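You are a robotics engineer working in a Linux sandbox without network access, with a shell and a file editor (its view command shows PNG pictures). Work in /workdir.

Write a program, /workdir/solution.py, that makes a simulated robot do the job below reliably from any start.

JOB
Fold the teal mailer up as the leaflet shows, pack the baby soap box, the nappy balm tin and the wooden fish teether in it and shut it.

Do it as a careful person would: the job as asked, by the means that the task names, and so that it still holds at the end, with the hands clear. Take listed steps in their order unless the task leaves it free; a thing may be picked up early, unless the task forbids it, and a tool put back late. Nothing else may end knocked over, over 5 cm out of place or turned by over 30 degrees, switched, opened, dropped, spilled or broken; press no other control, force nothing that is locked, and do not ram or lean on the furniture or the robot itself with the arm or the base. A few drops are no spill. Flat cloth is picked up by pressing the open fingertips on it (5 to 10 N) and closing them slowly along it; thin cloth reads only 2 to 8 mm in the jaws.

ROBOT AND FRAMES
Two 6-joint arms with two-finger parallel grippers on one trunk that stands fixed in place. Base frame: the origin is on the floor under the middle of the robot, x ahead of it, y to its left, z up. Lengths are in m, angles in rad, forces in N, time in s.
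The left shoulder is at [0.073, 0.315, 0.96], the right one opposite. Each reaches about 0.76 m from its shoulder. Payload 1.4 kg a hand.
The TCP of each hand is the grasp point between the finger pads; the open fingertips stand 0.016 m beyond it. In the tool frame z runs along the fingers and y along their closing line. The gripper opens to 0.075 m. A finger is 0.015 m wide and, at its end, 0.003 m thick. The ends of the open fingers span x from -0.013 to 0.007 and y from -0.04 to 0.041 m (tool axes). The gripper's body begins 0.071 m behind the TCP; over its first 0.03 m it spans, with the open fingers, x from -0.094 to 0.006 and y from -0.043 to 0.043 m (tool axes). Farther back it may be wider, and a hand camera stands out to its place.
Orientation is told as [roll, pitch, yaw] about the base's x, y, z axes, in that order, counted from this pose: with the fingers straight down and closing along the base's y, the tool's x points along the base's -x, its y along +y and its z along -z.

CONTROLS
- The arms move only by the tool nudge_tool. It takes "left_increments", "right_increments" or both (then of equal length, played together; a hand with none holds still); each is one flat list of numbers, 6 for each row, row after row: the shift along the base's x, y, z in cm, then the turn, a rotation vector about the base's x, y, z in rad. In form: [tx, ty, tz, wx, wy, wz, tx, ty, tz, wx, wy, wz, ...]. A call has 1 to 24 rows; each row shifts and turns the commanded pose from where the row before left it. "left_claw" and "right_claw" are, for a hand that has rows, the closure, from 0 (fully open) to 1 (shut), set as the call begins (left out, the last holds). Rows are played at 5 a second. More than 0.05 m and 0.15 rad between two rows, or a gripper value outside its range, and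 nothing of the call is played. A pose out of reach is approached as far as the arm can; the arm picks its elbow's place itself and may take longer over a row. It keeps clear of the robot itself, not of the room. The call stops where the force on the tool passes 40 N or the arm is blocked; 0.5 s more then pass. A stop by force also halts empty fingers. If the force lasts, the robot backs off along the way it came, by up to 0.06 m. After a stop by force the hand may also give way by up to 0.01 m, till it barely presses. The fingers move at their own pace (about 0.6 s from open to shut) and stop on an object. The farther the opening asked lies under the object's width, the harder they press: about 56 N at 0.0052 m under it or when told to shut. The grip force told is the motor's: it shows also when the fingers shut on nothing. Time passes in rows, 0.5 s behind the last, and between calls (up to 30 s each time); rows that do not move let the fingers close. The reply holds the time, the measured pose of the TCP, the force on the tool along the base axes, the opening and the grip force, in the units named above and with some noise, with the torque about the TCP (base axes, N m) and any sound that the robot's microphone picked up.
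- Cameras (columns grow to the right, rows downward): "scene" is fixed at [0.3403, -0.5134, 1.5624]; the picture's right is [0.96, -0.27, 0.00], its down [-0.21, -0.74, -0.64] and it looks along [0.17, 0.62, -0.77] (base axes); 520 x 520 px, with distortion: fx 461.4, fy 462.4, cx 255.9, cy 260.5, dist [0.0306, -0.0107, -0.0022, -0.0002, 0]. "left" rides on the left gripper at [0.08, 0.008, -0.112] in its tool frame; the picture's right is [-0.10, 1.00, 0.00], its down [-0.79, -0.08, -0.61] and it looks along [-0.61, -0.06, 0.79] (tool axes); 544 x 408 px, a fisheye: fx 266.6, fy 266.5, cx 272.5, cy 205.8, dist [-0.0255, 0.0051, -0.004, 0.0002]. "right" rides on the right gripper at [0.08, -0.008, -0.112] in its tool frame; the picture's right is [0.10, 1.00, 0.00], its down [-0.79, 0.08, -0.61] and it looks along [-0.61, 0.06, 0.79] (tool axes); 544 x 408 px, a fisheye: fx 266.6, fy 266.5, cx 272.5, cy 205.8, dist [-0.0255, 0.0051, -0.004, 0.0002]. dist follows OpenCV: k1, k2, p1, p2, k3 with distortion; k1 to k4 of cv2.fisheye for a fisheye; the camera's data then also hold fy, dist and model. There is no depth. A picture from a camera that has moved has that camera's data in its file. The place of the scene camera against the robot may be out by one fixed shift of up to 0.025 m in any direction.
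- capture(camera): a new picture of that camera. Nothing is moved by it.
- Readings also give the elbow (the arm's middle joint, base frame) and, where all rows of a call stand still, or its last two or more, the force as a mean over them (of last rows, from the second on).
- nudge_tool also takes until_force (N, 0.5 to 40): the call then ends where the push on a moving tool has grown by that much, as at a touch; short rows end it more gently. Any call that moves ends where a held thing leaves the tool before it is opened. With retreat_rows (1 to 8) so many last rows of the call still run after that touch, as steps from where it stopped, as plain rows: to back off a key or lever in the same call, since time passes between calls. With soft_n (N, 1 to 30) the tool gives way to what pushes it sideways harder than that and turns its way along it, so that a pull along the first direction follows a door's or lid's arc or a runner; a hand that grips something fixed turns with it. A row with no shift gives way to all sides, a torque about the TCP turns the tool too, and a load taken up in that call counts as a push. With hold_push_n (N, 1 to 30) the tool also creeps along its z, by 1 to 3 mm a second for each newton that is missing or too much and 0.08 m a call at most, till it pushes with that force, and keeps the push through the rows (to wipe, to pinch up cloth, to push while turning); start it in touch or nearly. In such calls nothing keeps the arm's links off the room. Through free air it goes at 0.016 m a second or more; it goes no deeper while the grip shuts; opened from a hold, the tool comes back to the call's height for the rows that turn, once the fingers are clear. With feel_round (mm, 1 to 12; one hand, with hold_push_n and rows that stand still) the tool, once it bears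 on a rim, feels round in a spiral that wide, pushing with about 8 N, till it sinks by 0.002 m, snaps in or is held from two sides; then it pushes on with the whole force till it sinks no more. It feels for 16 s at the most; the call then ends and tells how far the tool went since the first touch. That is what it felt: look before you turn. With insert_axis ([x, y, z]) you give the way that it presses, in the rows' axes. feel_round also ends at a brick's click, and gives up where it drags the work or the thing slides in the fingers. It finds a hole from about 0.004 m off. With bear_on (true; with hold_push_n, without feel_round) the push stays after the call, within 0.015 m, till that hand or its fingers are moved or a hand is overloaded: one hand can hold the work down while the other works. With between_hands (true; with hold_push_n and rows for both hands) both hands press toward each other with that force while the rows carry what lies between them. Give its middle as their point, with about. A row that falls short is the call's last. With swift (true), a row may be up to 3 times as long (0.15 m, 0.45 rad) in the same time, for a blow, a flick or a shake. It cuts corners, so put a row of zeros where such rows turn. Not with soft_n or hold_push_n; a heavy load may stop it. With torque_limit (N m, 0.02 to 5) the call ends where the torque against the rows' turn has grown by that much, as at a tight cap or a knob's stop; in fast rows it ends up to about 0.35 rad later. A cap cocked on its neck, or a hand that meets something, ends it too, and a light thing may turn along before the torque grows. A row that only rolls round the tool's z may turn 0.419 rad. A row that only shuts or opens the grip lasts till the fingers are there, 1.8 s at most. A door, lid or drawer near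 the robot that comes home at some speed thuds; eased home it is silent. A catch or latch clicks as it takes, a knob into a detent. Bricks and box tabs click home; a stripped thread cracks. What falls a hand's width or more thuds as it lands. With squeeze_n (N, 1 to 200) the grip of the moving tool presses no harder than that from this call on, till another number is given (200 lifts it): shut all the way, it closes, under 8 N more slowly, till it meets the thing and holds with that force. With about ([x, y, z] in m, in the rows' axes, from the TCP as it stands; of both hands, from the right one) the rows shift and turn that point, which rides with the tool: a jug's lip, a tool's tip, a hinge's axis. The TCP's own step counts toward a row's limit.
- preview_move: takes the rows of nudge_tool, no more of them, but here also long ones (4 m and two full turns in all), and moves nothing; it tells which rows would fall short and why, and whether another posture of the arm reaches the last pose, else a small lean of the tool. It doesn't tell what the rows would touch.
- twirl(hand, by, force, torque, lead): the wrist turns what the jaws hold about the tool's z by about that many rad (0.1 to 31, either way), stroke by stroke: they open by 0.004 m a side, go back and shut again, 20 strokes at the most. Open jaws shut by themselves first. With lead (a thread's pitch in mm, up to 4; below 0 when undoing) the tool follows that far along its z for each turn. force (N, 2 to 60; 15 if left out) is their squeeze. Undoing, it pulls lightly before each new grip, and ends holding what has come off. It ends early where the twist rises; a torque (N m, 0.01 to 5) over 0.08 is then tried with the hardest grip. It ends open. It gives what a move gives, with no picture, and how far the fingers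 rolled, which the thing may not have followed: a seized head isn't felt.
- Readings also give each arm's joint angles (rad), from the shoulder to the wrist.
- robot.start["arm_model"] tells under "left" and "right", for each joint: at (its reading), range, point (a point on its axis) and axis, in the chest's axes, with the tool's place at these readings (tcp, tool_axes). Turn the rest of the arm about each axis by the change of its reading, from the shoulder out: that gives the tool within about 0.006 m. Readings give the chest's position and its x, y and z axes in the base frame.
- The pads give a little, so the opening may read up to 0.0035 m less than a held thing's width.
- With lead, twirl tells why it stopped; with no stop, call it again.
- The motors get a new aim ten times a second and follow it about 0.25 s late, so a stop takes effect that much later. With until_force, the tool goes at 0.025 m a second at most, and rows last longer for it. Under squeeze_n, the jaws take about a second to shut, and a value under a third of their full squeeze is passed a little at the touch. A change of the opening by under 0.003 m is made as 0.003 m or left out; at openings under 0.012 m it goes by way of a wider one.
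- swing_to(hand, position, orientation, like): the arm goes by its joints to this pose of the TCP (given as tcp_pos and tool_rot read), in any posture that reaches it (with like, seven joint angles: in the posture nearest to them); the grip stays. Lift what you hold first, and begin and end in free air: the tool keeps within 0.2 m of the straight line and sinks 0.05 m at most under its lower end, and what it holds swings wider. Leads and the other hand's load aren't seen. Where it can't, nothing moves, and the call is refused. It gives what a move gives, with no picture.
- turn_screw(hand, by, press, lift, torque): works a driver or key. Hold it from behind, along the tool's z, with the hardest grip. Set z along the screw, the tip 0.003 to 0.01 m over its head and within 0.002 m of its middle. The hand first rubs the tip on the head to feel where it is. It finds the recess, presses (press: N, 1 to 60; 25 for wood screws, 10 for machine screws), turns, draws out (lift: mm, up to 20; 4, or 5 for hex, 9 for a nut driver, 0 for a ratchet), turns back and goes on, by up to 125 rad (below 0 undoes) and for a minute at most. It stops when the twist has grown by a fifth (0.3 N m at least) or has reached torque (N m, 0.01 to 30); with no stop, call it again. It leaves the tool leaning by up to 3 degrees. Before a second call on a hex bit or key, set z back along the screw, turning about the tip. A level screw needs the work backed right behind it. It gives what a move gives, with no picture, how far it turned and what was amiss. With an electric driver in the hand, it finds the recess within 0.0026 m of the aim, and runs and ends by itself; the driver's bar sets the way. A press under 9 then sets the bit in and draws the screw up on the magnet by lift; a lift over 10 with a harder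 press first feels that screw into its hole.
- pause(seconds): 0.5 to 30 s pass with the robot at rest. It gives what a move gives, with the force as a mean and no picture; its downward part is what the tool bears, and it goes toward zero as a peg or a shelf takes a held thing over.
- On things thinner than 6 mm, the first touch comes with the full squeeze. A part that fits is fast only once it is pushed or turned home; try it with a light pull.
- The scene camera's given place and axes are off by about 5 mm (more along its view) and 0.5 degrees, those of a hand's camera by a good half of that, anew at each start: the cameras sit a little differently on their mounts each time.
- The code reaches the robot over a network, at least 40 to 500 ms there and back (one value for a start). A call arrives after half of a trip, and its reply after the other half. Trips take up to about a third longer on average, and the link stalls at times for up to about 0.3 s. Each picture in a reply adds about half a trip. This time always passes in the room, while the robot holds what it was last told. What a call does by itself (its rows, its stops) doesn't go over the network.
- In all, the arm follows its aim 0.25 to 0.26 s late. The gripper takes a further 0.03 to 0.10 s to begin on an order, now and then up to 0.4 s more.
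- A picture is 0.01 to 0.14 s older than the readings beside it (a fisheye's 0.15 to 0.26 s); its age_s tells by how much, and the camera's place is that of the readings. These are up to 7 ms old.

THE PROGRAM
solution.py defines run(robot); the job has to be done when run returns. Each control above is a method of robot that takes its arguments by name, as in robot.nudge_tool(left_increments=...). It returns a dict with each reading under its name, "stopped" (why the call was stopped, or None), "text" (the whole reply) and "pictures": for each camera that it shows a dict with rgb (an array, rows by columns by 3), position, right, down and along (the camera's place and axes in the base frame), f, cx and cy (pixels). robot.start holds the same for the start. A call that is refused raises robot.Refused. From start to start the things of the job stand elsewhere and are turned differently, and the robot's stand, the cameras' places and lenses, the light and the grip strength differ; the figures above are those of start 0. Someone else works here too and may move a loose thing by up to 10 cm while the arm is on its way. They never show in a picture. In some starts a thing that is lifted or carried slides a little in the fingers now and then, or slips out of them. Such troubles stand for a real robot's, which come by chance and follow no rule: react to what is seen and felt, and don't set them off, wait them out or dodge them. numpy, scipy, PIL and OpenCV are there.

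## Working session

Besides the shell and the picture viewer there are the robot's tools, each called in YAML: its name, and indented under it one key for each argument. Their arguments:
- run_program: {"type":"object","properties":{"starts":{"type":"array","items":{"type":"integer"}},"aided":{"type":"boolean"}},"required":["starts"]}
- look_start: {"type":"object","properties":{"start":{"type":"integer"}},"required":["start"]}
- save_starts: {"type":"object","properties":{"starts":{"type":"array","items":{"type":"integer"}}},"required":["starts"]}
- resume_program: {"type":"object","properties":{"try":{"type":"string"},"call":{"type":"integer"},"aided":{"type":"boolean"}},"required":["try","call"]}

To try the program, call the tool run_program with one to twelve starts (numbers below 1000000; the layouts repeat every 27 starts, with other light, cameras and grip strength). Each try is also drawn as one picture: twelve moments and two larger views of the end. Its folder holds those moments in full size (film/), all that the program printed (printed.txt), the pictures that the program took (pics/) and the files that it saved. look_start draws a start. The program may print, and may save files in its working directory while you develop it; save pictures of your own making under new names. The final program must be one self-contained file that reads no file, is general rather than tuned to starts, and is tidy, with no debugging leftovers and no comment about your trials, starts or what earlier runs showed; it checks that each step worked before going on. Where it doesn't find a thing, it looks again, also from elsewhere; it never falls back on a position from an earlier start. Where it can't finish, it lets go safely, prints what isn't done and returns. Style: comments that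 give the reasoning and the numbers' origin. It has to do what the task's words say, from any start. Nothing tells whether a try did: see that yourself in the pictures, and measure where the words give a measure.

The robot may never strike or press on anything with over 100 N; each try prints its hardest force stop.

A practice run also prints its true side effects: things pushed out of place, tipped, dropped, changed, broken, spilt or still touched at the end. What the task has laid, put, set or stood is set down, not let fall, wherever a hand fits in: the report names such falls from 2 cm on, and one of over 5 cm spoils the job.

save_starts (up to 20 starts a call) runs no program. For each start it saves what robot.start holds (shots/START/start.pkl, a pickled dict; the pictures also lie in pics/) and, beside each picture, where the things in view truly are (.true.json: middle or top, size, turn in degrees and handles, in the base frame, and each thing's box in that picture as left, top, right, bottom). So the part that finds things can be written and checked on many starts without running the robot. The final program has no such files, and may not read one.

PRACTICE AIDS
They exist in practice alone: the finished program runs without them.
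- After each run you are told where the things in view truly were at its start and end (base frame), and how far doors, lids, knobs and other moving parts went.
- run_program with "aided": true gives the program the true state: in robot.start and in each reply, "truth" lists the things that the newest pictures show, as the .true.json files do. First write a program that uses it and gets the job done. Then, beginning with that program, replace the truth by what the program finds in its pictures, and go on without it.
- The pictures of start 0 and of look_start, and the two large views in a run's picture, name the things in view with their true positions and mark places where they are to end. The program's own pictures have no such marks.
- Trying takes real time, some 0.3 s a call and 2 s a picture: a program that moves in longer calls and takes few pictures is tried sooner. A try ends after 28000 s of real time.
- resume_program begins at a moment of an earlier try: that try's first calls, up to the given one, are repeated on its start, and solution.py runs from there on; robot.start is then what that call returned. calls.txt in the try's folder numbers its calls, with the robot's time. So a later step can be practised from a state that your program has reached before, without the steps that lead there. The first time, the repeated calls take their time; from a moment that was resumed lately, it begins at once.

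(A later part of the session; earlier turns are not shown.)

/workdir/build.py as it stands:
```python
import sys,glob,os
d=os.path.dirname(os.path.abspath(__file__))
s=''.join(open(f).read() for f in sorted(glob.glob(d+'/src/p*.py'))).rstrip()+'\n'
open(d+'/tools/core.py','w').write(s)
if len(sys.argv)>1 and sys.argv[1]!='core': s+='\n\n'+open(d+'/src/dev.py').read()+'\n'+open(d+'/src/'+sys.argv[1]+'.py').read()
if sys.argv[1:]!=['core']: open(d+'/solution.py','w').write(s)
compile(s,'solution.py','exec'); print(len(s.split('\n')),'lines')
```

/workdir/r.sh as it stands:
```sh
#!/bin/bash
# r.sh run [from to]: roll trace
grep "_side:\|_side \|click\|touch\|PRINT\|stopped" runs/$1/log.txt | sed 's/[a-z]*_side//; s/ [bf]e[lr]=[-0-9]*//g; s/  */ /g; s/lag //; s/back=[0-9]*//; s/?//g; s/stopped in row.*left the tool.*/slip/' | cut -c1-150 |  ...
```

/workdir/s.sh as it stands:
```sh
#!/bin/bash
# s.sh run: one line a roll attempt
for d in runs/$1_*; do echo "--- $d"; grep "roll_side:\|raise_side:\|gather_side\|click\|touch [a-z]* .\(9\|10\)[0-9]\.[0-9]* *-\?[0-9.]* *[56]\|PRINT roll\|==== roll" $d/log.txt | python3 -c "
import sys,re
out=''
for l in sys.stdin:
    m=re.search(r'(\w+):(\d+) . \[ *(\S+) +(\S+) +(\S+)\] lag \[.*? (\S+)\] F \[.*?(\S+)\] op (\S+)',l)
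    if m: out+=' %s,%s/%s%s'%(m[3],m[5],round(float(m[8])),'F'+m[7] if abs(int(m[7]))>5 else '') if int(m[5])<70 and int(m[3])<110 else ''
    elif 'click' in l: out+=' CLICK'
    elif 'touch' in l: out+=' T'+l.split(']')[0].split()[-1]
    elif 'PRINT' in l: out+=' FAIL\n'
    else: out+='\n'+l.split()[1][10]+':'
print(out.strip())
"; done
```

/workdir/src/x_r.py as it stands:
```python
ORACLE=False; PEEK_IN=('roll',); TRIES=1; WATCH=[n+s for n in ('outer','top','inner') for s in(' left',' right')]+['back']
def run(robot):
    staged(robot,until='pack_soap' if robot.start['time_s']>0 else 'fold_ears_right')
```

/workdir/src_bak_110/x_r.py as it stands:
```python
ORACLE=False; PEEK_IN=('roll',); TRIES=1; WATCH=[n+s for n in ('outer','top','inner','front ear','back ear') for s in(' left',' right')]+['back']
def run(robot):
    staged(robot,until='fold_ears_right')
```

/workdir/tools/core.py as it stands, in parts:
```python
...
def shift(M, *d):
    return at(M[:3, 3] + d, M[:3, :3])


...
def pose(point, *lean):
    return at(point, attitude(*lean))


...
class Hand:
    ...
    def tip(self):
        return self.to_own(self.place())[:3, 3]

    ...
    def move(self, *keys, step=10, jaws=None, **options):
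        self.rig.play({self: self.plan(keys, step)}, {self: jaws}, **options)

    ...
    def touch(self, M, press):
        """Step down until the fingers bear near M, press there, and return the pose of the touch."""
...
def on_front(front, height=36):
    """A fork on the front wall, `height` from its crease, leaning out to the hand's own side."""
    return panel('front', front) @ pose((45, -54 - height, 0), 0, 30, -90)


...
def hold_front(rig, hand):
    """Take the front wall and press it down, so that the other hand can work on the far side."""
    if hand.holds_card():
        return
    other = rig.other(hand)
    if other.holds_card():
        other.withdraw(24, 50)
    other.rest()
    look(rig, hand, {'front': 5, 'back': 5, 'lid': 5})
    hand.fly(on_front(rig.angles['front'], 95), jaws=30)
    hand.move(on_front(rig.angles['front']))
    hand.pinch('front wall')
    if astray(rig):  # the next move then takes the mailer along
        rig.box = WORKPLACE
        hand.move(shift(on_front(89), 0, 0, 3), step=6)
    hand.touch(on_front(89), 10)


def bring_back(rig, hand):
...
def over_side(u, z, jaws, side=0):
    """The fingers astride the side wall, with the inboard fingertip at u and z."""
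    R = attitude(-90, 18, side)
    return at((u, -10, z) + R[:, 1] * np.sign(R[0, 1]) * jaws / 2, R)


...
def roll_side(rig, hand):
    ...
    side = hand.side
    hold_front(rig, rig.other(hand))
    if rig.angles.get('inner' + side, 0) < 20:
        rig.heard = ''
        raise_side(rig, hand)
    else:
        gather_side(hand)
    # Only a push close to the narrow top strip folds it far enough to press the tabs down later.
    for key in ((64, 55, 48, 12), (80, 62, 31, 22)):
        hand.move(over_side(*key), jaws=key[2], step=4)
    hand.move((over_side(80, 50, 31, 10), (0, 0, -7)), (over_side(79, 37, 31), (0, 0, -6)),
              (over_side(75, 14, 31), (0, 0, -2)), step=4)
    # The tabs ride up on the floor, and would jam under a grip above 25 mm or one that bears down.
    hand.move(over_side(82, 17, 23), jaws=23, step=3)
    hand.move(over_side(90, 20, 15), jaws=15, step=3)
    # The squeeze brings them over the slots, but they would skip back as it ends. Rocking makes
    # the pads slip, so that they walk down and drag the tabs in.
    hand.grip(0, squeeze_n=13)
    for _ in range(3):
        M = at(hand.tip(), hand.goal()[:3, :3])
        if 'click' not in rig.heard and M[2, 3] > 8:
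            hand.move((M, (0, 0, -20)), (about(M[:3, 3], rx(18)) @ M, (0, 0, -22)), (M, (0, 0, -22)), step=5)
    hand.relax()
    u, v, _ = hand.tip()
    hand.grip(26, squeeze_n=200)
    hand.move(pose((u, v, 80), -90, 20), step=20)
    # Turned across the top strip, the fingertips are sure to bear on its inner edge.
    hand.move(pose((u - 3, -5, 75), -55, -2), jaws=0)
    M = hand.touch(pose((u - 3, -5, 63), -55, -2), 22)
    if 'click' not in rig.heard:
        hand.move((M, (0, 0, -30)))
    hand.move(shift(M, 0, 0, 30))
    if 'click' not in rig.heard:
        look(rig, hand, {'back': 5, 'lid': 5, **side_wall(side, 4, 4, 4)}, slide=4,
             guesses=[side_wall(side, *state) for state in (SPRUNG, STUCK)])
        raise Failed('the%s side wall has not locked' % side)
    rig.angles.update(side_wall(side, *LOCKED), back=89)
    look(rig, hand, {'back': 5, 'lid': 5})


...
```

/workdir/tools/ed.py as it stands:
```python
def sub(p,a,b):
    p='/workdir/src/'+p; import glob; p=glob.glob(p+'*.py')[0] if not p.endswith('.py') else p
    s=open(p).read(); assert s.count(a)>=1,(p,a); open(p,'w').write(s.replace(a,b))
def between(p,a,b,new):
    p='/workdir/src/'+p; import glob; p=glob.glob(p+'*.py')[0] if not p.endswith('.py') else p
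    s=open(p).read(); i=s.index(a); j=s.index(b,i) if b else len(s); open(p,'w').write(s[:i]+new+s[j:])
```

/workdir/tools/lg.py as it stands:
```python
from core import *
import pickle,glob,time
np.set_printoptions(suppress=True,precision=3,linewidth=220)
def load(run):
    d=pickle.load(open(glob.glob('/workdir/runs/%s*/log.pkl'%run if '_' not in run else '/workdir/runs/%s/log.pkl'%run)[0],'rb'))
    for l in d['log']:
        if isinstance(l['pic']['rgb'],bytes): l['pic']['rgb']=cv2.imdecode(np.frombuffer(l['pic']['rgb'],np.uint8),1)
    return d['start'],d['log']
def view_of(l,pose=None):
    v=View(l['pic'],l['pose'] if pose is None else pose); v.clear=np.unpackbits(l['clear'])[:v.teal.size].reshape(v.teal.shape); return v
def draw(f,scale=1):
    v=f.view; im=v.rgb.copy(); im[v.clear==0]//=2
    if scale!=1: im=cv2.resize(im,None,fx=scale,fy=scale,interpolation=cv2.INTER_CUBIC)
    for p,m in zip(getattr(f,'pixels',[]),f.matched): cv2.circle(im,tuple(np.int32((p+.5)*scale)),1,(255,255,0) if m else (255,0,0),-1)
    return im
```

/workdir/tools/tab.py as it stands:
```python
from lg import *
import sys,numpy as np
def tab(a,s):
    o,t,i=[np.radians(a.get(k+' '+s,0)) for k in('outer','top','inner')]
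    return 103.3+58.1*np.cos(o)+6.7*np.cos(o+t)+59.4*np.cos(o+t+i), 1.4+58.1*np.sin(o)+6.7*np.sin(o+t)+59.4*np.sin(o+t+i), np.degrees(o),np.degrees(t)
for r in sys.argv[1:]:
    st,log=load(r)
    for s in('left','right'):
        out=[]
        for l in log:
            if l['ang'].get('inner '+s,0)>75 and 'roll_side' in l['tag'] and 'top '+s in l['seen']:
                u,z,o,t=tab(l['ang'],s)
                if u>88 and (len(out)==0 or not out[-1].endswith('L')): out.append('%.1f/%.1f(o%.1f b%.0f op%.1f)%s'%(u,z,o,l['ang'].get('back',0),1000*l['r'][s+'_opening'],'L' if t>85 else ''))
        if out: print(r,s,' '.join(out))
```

```bash
cd /workdir && ./s.sh 112; cd tools; python3 tab.py 112_start3; grep "roll_side:15[789]\|click\|touch" ../runs/112_start3/log.txt | cut -c1-160 | sed 's/  */ /g'; grep "touch\|click" ../runs/111_start1/log.txt | tail -12; grep "look\|PRINT" ../runs/111_start1/log.txt | tail -12 | cut -c1-200
```

```text
--- runs/112_start3
l: 57,37/3 55,36/3F27 83,68/22 85,66/68 86,49/68 87,52/48 96,55/29 93,16/29 97,15/23 100,17/13 102,18/9 104,14/9F14 104,11/9F16 104,8/9F14 104,8/26 CLICK T64.7
r: 49,48/3F10 46,39/3F19 82,68/21 82,66/68 84,49/68 86,50/48 94,55/32 93,15/29 95,15/24 98,17/15F-6 101,17/9 103,14/9F16 103,13/9F18 103,10/9F20 102,11/26 CLICK T62.3
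112_start3 left 92.2/2.7(o89.8 b82 op13.3) 97.0/2.5(o90.4 b82 op8.8) 97.0/2.5(o90.3 b82 op8.8) 97.1/2.3(o90.0 b82 op8.8) 97.1/2.1(o90.1 b82 op9.2) 95.8/2.3(o89.8 b82 op25.8) 95.8/2.3(o89.8 b82 op25.8) 95.8/2.3(o89.8 b82 op0.0) 95.9/1.3(o89.6 b88 op0.0) 95.9/1.3(o89.6 b88 op0.0) 95.9/1.3(o89.6 b88 op2.7) 95.9/1.3(o89.6 b88 op2.7) 95.9/1.3(o89.6 b88 op2.7) 95.9/1.3(o89.6 b88 op2.7) 95.9/1.3(o89.6 b88 op2.7) 95.9/1.3(o89.6 b88 op2.7) 95.9/1.3(o89.6 b88 op2.7) 95.9/1.3(o89.6 b88 op2.7) 95.8/1.3(o89.6 b88 op2.7) 95.8/1.3(o89.6 b88 op2.7) 95.8/1.3(o89.6 b88 op2.7) 95.8/1.3(o89.6 b88 op2.7) 95.9/1.3(o89.6 b88 op2.7) 95.9/1.3(o89.6 b89 op2.7)
112_start3 right 89.3/2.7(o90.3 b88 op15.0) 97.1/2.3(o90.3 b88 op8.8) 97.1/2.1(o90.3 b88 op8.8) 97.1/1.8(o90.0 b88 op8.8) 97.2/1.4(o90.2 b88 op8.8) 95.9/1.5(o89.6 b88 op25.8) 95.8/1.5(o89.6 b88 op25.8) 95.8/1.5(o89.6 b88 op0.0) 95.9/-0.3(o89.5 b88 op0.0)L
 #340 roll_side:1570 l [100 -11 17] lag [-3 1 3] F [-2 2 -4] op 13.3 il=106 tl=70 ol=90 back=82 box(-2 -2 0.3)
 #342 roll_side:1573 l [102 -12 18] lag [-4 2 2] F [1 0 0] op 8.8 il=111 tl=68 ol=90 back=82 box(-2 -2 0.2)
 #344 roll_side:1577 l [104 -14 14] lag [-2 2 4] F [ 1 1 14] op 8.8 il=111 tl=69 ol=90 back=82 box(-3 -2 0.5)
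 #346 roll_side:1577 l [104 -15 11] lag [0 1 3] F [-1 -1 16] op 8.8 il=110 tl=71 ol=90 back=82 box(-3 -2 0.7)
 #348 roll_side:1577 l [104 -17 8] lag [0 2 3] F [-2 -1 14] op 9.2 il=108 tl=72 ol=90 back=82 box(-3 -2 0.7)
 #352 roll_side:1580 l [104 -18 8] lag [0 1 0] F [ 0 0 -1] op 25.8 il=108 tl=71 ol=90 back=82 box(-3 -2 0.7)
 #354 roll_side:1581 l [103 -18 80] lag [1 2 0] F [ 0 1 -2] op 25.8 il=108 tl=71 ol=90 back=82 box(-3 -2 0.7)
 #356 roll_side:1583 l [102 -6 77] lag [-1 1 -2] F [ 2 -4 0] op 0.0 il=108 tl=71 ol=90 back=82 box(-3 -2 0.8)
 ! 362 heard: click, click
#362 touch left [100. -2.5 64.7] F [-1. 3. 19.]
 #364 roll_side:1587 l [101 -4 94] lag [-1 1 1] F [ 0 -1 -2] op 0.0 il=99 tl=80 ol=90 back=88 box(-4 -2 0.6)
#386 touch left [ 44.2 -53.5 40.5] F [ 1. -0. 8.]
 #443 roll_side:1570 r [98 -9 17] lag [-1 -1 3] F [ 0 4 -6] op 15.0 il=99 tl=80 ol=90 back=88 or=90 tr=71 ir=102 box(3 0 0.1)
 #445 roll_side:1573 r [101 -10 17] lag [-3 0 3] F [0 2 0] op 8.8 il=99 tl=80 ol=90 back=88? or=90 tr=70 ir=110 box(3 0 0.0)
 #447 roll_side:1577 r [103 -12 14] lag [-2 2 3] F [ 0 -2 16] op 8.8 il=99 tl=80 ol=90 back=88 or=90 tr=72 ir=108 box(3 -1 -0.3)
 #449 roll_side:1577 r [103 -11 13] lag [0 0 2] F [-1 -1 18] op 8.8 il=99 tl=80 ol=90 back=88 or=90 tr=75 ir=105 box(3 -1 -0.3)
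 #451 roll_side:1577 r [103 -12 10] lag [0 1 2] F [ 0 -3 20] op 8.8 il=99 tl=80 ol=90 back=88 or=90 tr=78 ir=102 box(3 -1 -0.3)
 #455 roll_side:1580 r [102 -11 11] lag [ 2 -1 0] F [ 2 -2 0] op 25.8 il=99 tl=80 ol=90 back=88 or=90 tr=78 ir=101 box(3 -1 -0.3)
 #457 roll_side:1581 r [102 -12 80] lag [0 0 0] F [ 1 0 -1] op 25.8 il=99 tl=80 ol=90 back=88? or=90 tr=78 ir=101 box(3 -1 -0.3)
 #459 roll_side:1583 r [101 -6 76] lag [-1 1 -1] F [ 3 -4 0] op 0.0 il=99 tl=80 ol=90 back=88? or=90 tr=78 ir=101 box(3 -1 -0.3)
 ! 464 heard: click, click
#466 touch right [99.4 -3.7 62.3] F [ 0. -2. 21.]
 #468 roll_side:1587 r [100 -3 89] lag [0 0 3] F [ 0 -2 0] op 0.0 il=99 tl=80 ol=90 back=88? or=90 tr=94 ir=86 box(3 -1 -0.3)
#158 touch right [93.6 50.8  4.3] F [-2.  3.  7.]
#169 touch left [80.5 54.4  5.7] F [-0.  1.  9.]
#176 touch right [79.5 40.5  4. ] F [-0.  0.  7.]
#193 touch left [-12.8 171.9   9.5] F [-1.  1. 20.]
#199 touch right [149.5 175.4   3.7] F [ 1. -2.  2.]
#210 touch right [150.1 170.4   2.5] F [1. 4. 2.]
#228 touch left [ 16.7 -30.6   4.6] F [-1.  1. 19.]
#278 touch right [ 40.3 -48.6  35.9] F [ 2. -3.  4.]
#349 touch left [99.7 -0.5 64.7] F [-0. -1. 18.]
#377 touch right [ 43.6 -51.2  37.3] F [-2.  1. 16.]
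   ! 400 heard: click, click
#400 touch left [100.8  -2.4  63.5] F [-1.  2. 23.]
#307 look fold_ears left 296/333 err (1 1 -0.0) moved (3 -0 -1.4) front 88/89 back 82/81 lid -28/-26? fel 83/85 bel 82/82 | off: ber -24/-18 
#319 look raise_side left 266/306 err (2 0 -0.4) moved (1 -2 0.5) front 89/90 back 80/80 lid -27/-26? ol 86/87 | off: ber -24/-18 
#354 look roll_side left 169/174 err (3 1 0.0) moved (-0 2 -0.1) back 83/85 lid -26/-26 ol 48/52? tl 50/44 il 57/65 | off: bel 89/82 ber -24/-18 
PRINT roll_side: the left side wall has not locked; trying again
#368 look hold_front right 220/252 err (1 1 0.0) moved (-4 11 1.1) front 56/58 back 81/83 lid -24/-26 | off: il 56/64 bel 89/82 ber -24/-18 
#404 look roll_side left 81/161 err (2 4 -0.6) moved (-2 6 -0.6) back 88/88 lid -27/-26 | off: tl 90/82 il 90/96 front 56/89 ber -24/-18 
#414 look hold_front left 212/253 err (1 4 0.2) moved (-2 1 0.2) front 71/90 back 89/88 lid -28/-26 | off: tl 90/82 il 90/96 ber -24/-18 
PRINT fold_ears: the left hand missed the front wall; trying again
#431 look hold_front left 208/237 err (1 1 -0.1) moved (14 19 -0.7) front 71/90 back 89/88? lid -28/-26 | off: tl 90/82 il 90/96 ber -24/-18 
PRINT fold_ears: the left hand missed the front wall; trying again
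#448 look hold_front left 210/234 err (1 -0 0.0) moved (13 22 0.1) front 71/90 back 89/88? lid -28/-26 | off: tl 90/82 il 90/96 ber -24/-18 
PRINT FAILED in fold_ears_right 452 Failed('the left hand missed the front wall')
```

```bash
cd /workdir && python3 - <<'E'
import sys; sys.path.insert(0,'tools')
from ed import *
between('p6',"    for key in ((64, 55, 48, 12), (80, 62, 31, 22)):","    # The tabs ride up on the floor","""    for key in ((64, 55, 48, 12), (80, 62, 31, 25), (88, 65, 20, 38)):
        hand.move(over_side(*key), jaws=key[2], step=4)
    hand.move((over_side(88, 60, 20, 38), (-1, 0, -10)), (over_side(88, 56, 20, 38), (-1, 0, -20)), step=4)
    hand.move(over_side(80, 56, 31, 22), jaws=31, step=4)
    hand.move((over_side(79, 37, 31), (0, 0, -4)), (over_side(75, 14, 31), (0, 0, -2)), step=4)
""")
between('p6',"    M = hand.touch(pose((u - 3, -5, 63), -55, -2), 22)","    hand.move(shift(M, 0, 0, 30))","""    M = hand.touch(pose((u - 3, -5, 63), -55, -2), 20)
    if abs(hand.tip()[0] - M[0, 3]) < 6:  # else the wall has sprung open
        hand.move((M, (0, 0, -31)))
""")
sub('p6',"""    hand.touch(on_front(89), 10)
""","""    hand.touch(on_front(89), 10)
    rig.angles['front'] = 89
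""")
E
python3 build.py x_r; sed -i "s/until='pack_soap' if robot.start\['time_s'\]>0 else 'fold_ears_right'/until='fold_ears_right'/" src/x_r.py; python3 build.py x_r
```

```text
2079 lines
2079 lines
```

resume_program:
  try: "111_start3"
  call: 303
  aided: true

```text
start 3: the program ran to its end; ended at 519 s after 75 calls; force stops 0; side effects: gift mailer front is still touched; picture: runs/113_start3/film.png
truly, at the start (base frame, m): teal mailer middle [0.425, -0.005, 0.741], turned -33.0 degrees; baby soap box middle [0.639, 0.298, 0.749], turned 55.0 degrees; teal mailer inside top [0.427, -0.002, 0.743], turned -33.0 degrees; nappy balm tin middle [0.313, 0.283, 0.749], turned 126.0 degrees; wooden fish teether middle [0.446, -0.379, 0.749], turned -23.0 degrees; teal mailer left lid wing middle [0.421, 0.195, 0.741], turned to 0.0 degrees (shut 90.0, open 0.0); teal mailer left back ear middle [0.366, 0.131, 0.741], turned to 0.0 degrees (shut 90.0, open 0.0); teal mailer front wall middle [0.38, -0.074, 0.741], turned to 0.0 degrees (shut 90.0, open 0.0); teal mailer left inner wall middle [0.26, 0.103, 0.741], turned to 0.0 degrees (shut 90.0, open 0.0); teal mailer left wall top middle [0.287, 0.085, 0.741], turned to 0.0 degrees (shut 90.0, open 0.0); teal mailer left front ear middle [0.277, -0.005, 0.741], turned to -0.0 degrees (shut 90.0, open 0.0); teal mailer left outer wall middle [0.314, 0.068, 0.741], turned to -0.0 degrees (shut 90.0, open 0.0); teal mailer right front ear middle [0.484, -0.141, 0.741], turned to -0.0 degrees (shut 90.0, open 0.0); teal mailer lid middle [0.515, 0.133, 0.741], turned to -0.0 degrees (shut 90.0, open 0.0); teal mailer back wall middle [0.471, 0.065, 0.741], turned to -0.0 degrees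 (shut 90.0, open 0.0); teal mailer tuck flap middle [0.558, 0.198, 0.741], turned to -0.0 degrees (shut 90.0, open 0.0)
truly, at the end (base frame, m): teal mailer middle [0.423, -0.008, 0.742], turned -90.0 degrees; baby soap box middle [0.425, 0.384, 0.749], turned 0.0 degrees; teal mailer inside top [0.427, -0.008, 0.743], turned -90.0 degrees; nappy balm tin middle [0.515, 0.322, 0.749], turned 66.0 degrees; wooden fish teether middle [0.446, -0.379, 0.749], turned -23.0 degrees; teal mailer front wall middle [0.369, -0.008, 0.77], turned to 90.2 degrees (shut 90.0, open 0.0); teal mailer right front ear middle [0.369, -0.132, 0.769], turned to 0.0 degrees (shut 90.0, open 0.0); teal mailer right outer wall middle [0.423, -0.141, 0.742], turned to 0.9 degrees (shut 90.0, open 0.0); teal mailer back wall middle [0.478, -0.008, 0.771], turned to 87.7 degrees (shut 90.0, open 0.0); teal mailer right wall top middle [0.423, -0.173, 0.742], turned to 0.4 degrees (shut 90.0, open 0.0); teal mailer right back ear middle [0.485, -0.131, 0.769], turned to -18.3 degrees (shut 90.0, open 0.0); teal mailer left wall top middle [0.423, 0.092, 0.8], turned to 79.7 degrees (shut 90.0, open 0.0); teal mailer lid middle [0.507, -0.008, 0.844], turned to -29.3 degrees (shut 90.0, open 0.0); teal mailer left inner wall middle [0.423, 0.088, 0.772], turned to 99.4 degrees (shut 90.0, open 0.0); teal mailer right lid wing middle [0.503, -0.121, 0.847], turned to 13.2 degrees (shut 90.0, open 0.0); teal mailer right inner wall middle [0.423, -0.205, 0.743], turned to -0.0 degrees (shut 90.0, open 0.0)
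truly, parts that move: teal mailer left lid wing turns from 90 (shut) to 0 (open) degrees: 0 at the start, 0 to 1.2 on the way, 1.1 at the end; teal mailer left back ear turns from 90 (shut) to 0 (open) degrees: 0 at the start, 0 to 94.2 on the way, 89.5 at the end; teal mailer front wall turns from 90 (shut) to 0 (open) degrees: 0 at the start, 0 to 91.1 on the way, 90.2 at the end; teal mailer left inner wall turns from 90 (shut) to 0 (open) degrees: 0 at the start, 0 to 111.3 on the way, 99.4 at the end; teal mailer left wall top turns from 90 (shut) to 0 (open) degrees: 0 at the start, 0 to 88.8 on the way, 79.7 at the end; teal mailer left front ear turns from 90 (shut) to 0 (open) degrees: -0 at the start, -0 to 95.9 on the way, 89.5 at the end; teal mailer left outer wall turns from 90 (shut) to 0 (open) degrees: -0 at the start, -0 to 90.6 on the way, 89.6 at the end; teal mailer right front ear turns from 90 (shut) to 0 (open) degrees: -0 at the start, -0 to -0 on the way, 0 at the end
ok 378
```

```bash
cd /workdir && ./r.sh 113_start3 14; cd tools; python3 tab.py 113_start3
```

```text
 #332 :1566 l [87 -9 51] [ 0 -1 -1] F [-2 3 0] op 47.9 il=35 tl=71 ol=87  box(-2 -1 0.3)
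 #334 :1566 l [ 97 -10 55] [-3 0 1] F [ 0 2 -1] op 29.2 il=33 tl=73 ol=86  box(-2 -1 0.3)
 ! 335 slip
 #337 :1566 l [ 98 -10 58] [-2 0 1] F [ 8 -4 8] op 19.7 il=26 tl=66 ol=91  box(-2 -1 0.3)
 #339 :1567 l [98 -9 47] [-2 -1 3] F [ 5 -1 24] op 21.1 il=62 tl=81 ol=90  box(-2 -1 0.3)
 #341 :1568 l [ 95 -15 46] [-1 5 4] F [ 1 -3 0] op 30.9 il=49 tl=77 ol=86  box(-2 -1 0.3)
 #343 :1569 l [ 92 -11 12] [-2 1 2] F [ 3 -3 4] op 30.9 il=68 tl=89 ol=90  box(-2 -1 0.3)
 ! 344 slip
 #346 :1571 l [ 94 -10 14] [-1 0 3] F [0 4 1] op 23.5 il=92 tl=73 ol=90  box(-2 -1 0.3)
 #348 :1572 l [99 -9 16] [-1 -1 4] F [-1 4 -5] op 13.9 il=105 tl=70 ol=90  box(-2 -1 0.3)
 #350 :1575 l [101 -10 16] [-3 0 4] F [1 3 0] op 9.2 il=111 tl=69 ol=90  box(-2 -1 0.3)
 ! 351 heard: click, click
 #352 :1579 l [104 -15 6] [-3 5 10] F [0 0 8] op 9.2 il=100 tl=80 ol=90  box(-3 -2 0.6)
 #356 :1582 l [102 -15 5] [ 1 -1 0] F [0 0 1] op 26.2 il=100 tl=80 ol=90  box(-3 -2 0.6)
 #358 :1583 l [ 98 -13 77] [4 0 3] F [-1 0 -3] op 26.2 il=100 tl=80 ol=90  box(-3 -2 0.6)
 #360 :1585 l [97 -6 74] [1 1 1] F [ 4 -5 0] op 0.0 il=100 tl=80 ol=90  box(-3 -2 0.6)
#369 touch left [94.5 -4.5 50.4] F [ 2. -3. 3.]
 #371 :1588 l [87 4 26] [ 8 -8 25] F [-1 -1 3] op 0.0 il=99 tl=80 ol=90  box(-3 -2 0.5)
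 #373 :1589 l [92 -5 76] [3 0 4] F [ 0 0 -1] op 0.0 il=99 tl=80 ol=90  box(-3 -2 0.5)
#376 look left 156/172 err (1 4 -0.2) moved (-3 2 0.4) back 88/88 lid -30/-29 | off: il 90/99 tl 90/79 wr 6/13 
PRINT ok 378
113_start3 left 91.8/2.7(o89.6 b84 op13.9) 97.0/2.5(o90.4 b84 op9.2) 97.1/1.2(o90.3 b87 op9.2) 95.9/1.4(o89.6 b88 op26.2) 95.9/1.4(o89.6 b88 op26.2) 95.9/1.4(o89.6 b88 op0.0) 95.8/1.4(o89.6 b86 op0.0) 95.8/1.4(o89.6 b88 op0.0) 95.8/1.4(o89.6 b88 op0.0)
```

```bash
cd /workdir; wc -l src/*.py; cat src/p0_head.py src/p1_mailer.py
```

```text
   141 src/dev.py
   116 src/p0_head.py
   109 src/p1_mailer.py
   101 src/p2_arm.py
   237 src/p3_view.py
    77 src/p3b_things.py
    56 src/p3c_calibration.py
   274 src/p4_hand.py
   289 src/p5_table.py
   338 src/p6_fold.py
    87 src/p7_pack.py
   175 src/p8_close.py
    72 src/p9_run.py
     2 src/x_all.py
    23 src/x_cal.py
     3 src/x_r.py
    13 src/x_t.py
  2113 total
"""Fold the teal mailer, pack the soap box, the balm tin and the fish teether, and shut it.

Lengths are in mm, angles in degrees (joints in rad) and forces in N. The mailer's frame has its
origin on the table under the middle of the floor panel, u to the right, v towards the lid, z up.
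Every move is written for the right hand; the left hand plays its mirror image.

The arms read several degrees off and give way by some mm a newton. So they are first calibrated on
the flat blank, the mailer is measured again before each fold, and a push is commanded as a place
plus the force wanted there.
"""
import re
from contextlib import suppress

import cv2
import numpy as np
from scipy.spatial.transform import Rotation

TABLE = 740.0  # usual table height; what is left over goes into the arms' calibration


class Failed(Exception):
    """A step did not have the effect that it should."""


# ---------------------------------------------------------------------------------- geometry

def spin(axis, rad):
    x, y, z = axis
    c, s = np.cos(rad), np.sin(rad)
    k = 1 - c
    return np.array([[c + x * x * k, x * y * k - z * s, x * z * k + y * s],
                     [y * x * k + z * s, c + y * y * k, y * z * k - x * s],
                     [z * x * k - y * s, z * y * k + x * s, c + z * z * k]])


def rx(a):
    return spin((1, 0, 0), np.radians(a))


def ry(a):
    return spin((0, 1, 0), np.radians(a))


def rz(a):
    return spin((0, 0, 1), np.radians(a))


def from_vector(w):
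    return Rotation.from_rotvec(np.array(w, float)).as_matrix()


def turn_between(A, B):
    """Rotation vector that takes the pose A to the pose B."""
    return Rotation.from_matrix(B[:3, :3] @ A[:3, :3].T).as_rotvec()


def at(p=(0, 0, 0), R=np.eye(3)):
    M = np.eye(4)
    M[:3, :3], M[:3, 3] = R, p
    return M


def about(p, R):
    """The turn R about the point p."""
    return at(p - R @ np.array(p, float), R)


def inverse(M):
    return at(-M[:3, :3].T @ M[:3, 3], M[:3, :3].T)


def apply(M, points):
    return np.asarray(points, float) @ M[:3, :3].T + M[:3, 3]


def shift(M, *d):
    return at(M[:3, 3] + d, M[:3, :3])


def backed(M, d):
    """The hand's pose M drawn back along its fingers."""
    return M @ at((0, 0, -d))


def blend(A, B, t):
    return at(A[:3, 3] + t * (B - A)[:3, 3], from_vector(t * turn_between(A, B)) @ A[:3, :3])


def on_table(x, y, yaw):
    return at((x, y, TABLE), rz(yaw))


def yaw_of(M):
    return np.degrees(np.arctan2(M[1, 0], M[0, 0]))


def wrap(a):
    return (a + 180) % 360 - 180


def norm(v):
    return float(np.linalg.norm(v))


def attitude(camera, back=0, side=0):
    """Fingers down and the hand's camera towards the azimuth `camera` (-90 is the robot's side).

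    `back` leans the hand's body towards its camera, `side` a quarter turn to the left of that.
    """
    return rz(camera) @ rx(-side) @ ry(back) @ np.diag([1.0, -1.0, -1.0])


def pose(point, *lean):
    return at(point, attitude(*lean))


# -------------------------------------------------------------------------------- the mailer

HALF = 1.4  # half the card's thickness; the creases lie in its middle


def cutting_plan():
    """Panels as name: (parent, point on the crease, its axis, outline, the outline's cut edges).

    The sizes are those of the flat blank, measured in rectified pictures. A positive angle folds
    a panel the way that the leaflet shows.
    """
    def both(half):
        return half + [(-u, v) for u, v in half[::-1]]

    plan = {
        'floor': (None, (0, 0), (1, 0), both([(103.3, -54), (103.3, 54)]), []),
        'front': ('floor', (0, -54), (-1, 0), both([(11.5, -112.6), (99.8, -112.6), (99.8, -54)]),
                  [0, 4]),
        'back': ('floor', (0, 54), (1, 0), both([(99.8, 54), (99.8, 111.9)]), []),
        'lid': ('back', (0, 111.9), (1, 0), both([(92.3, 111.9), (92.3, 216.6)]), []),
        'tuck': ('lid', (0, 216.6), (1, 0),
                 both([(88.5, 216.6), (86.5, 254), (82, 264), (72, 269.7)]), range(7)),
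    }
    ear = [(99.8, 57), (146, 57), (150.3, 61), (150.3, 94.3), (126.3, 109.1), (99.8, 110.6)]
    wing = [(92.3, 113.5), (100, 115), (110, 120), (122, 131), (133, 145.3), (141, 159),
            (141, 194), (92.3, 210.2)]
    for s, side in ((1, ' right'), (-1, ' left')):
        for name, parent, outline, cuts in (
                ('front ear', 'front', [(u, -v) for u, v in ear], range(5)),
                ('back ear', 'back', ear, range(5)),
                ('outer', 'floor', [(103.3, -56.1), (161.4, -56.1), (161.4, 56.1), (103.3, 56.1)],
                 [0, 2]),
                ('top', 'outer' + side, [(161.4, -52), (168.1, -52), (168.1, 52), (161.4, 52)], []),
                ('inner', 'top' + side,
                 [(168.1, -52.1), (224.9, -49.1), (224.9, 49.1), (168.1, 52.1)], range(3)),
                ('wing', 'lid', wing, range(7))):
            plan[name + side] = (parent, (s * outline[0][0], 0), (0, -s),
                                 [(s * u, v) for u, v in outline], cuts)
    return {name: (parent, np.r_[point, 0.0], np.r_[axis, 0.0], np.array(outline, float), cuts)
            for name, (parent, point, axis, outline, cuts) in plan.items()}


PANELS = cutting_plan()
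NAMES = list(PANELS)
MIDDLE = (0, 45, 0)  # the flat blank's centre of area
OUTLINE = np.vstack([np.c_[p[3], np.zeros(len(p[3]))] for p in PANELS.values()])


def panel(name, *angles):
    """A panel's frame, given the angles of the creases from the floor out to it."""
    if name == 'floor':
        return at((0, 0, HALF))
    parent, point, axis = PANELS[name][:3]
    return panel(parent, *angles[:-1]) @ about(point, spin(axis, np.radians(angles[-1])))


def panel_frames(angles):
    """For each panel, the transform from the flat blank's coordinates to the mailer's frame."""
    frames = {'floor': at((0, 0, HALF))}
    for name in NAMES[1:]:
        parent, point, axis = PANELS[name][:3]
        frames[name] = frames[parent] @ about(point, spin(axis, np.radians(angles.get(name, 0))))
    return frames


def carried_by(hinge):
    """Which panels move when this crease is folded."""
    moved = {hinge}
    for name in NAMES:
        if PANELS[name][0] in moved:
            moved.add(name)
    return np.array([name in moved for name in NAMES])


def edge_samples():
    """A point every 5 mm round each panel: its panel, place, outward normal, and if it is cut."""
    rows = []
    for k, (_, _, _, outline, cuts) in enumerate(PANELS.values()):
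        for i, (a, b) in enumerate(zip(outline, np.roll(outline, -1, 0))):
            out = np.array([b[1] - a[1], a[0] - b[0]]) / norm(b - a)
            out *= np.sign(out @ (a - outline.mean(0)))
            n = max(1, int(norm(b - a) / 5))
            rows += [(k, np.r_[a + (b - a) * (j + 0.5) / n, 0], np.r_[out, 0], i in cuts)
                     for j in range(n)]
    return [np.array(column) for column in zip(*rows)]


EDGE_PANEL, EDGE_POINT, EDGE_OUT, EDGE_CUT = edge_samples()


def crosses(frames, eye, points, skip=None):
    """For each point, how far along the sight line from `eye` the first panel is (1 = the point)."""
    first = np.full(len(points), np.inf)
    for k, M in enumerate(frames):
        back = inverse(M)
        o = apply(back, eye)
        d = apply(back, points) - o
        t = -o[2] / np.where(np.abs(d[:, 2]) < 1e-9, 1e-9, d[:, 2])
        outline = PANELS[NAMES[k]][3]
        side = np.roll(outline, -1, 0) - outline
        rel = (o[:2] + t[:, None] * d[:, :2])[:, None] - outline
        area = side[:, 0] * rel[..., 1] - side[:, 1] * rel[..., 0]
        hit = (t > 0) & ((area >= 0).all(1) | (area <= 0).all(1))
        if skip is not None:
            hit &= skip != k
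        first = np.where(hit, np.minimum(first, t), first)
    return first
```

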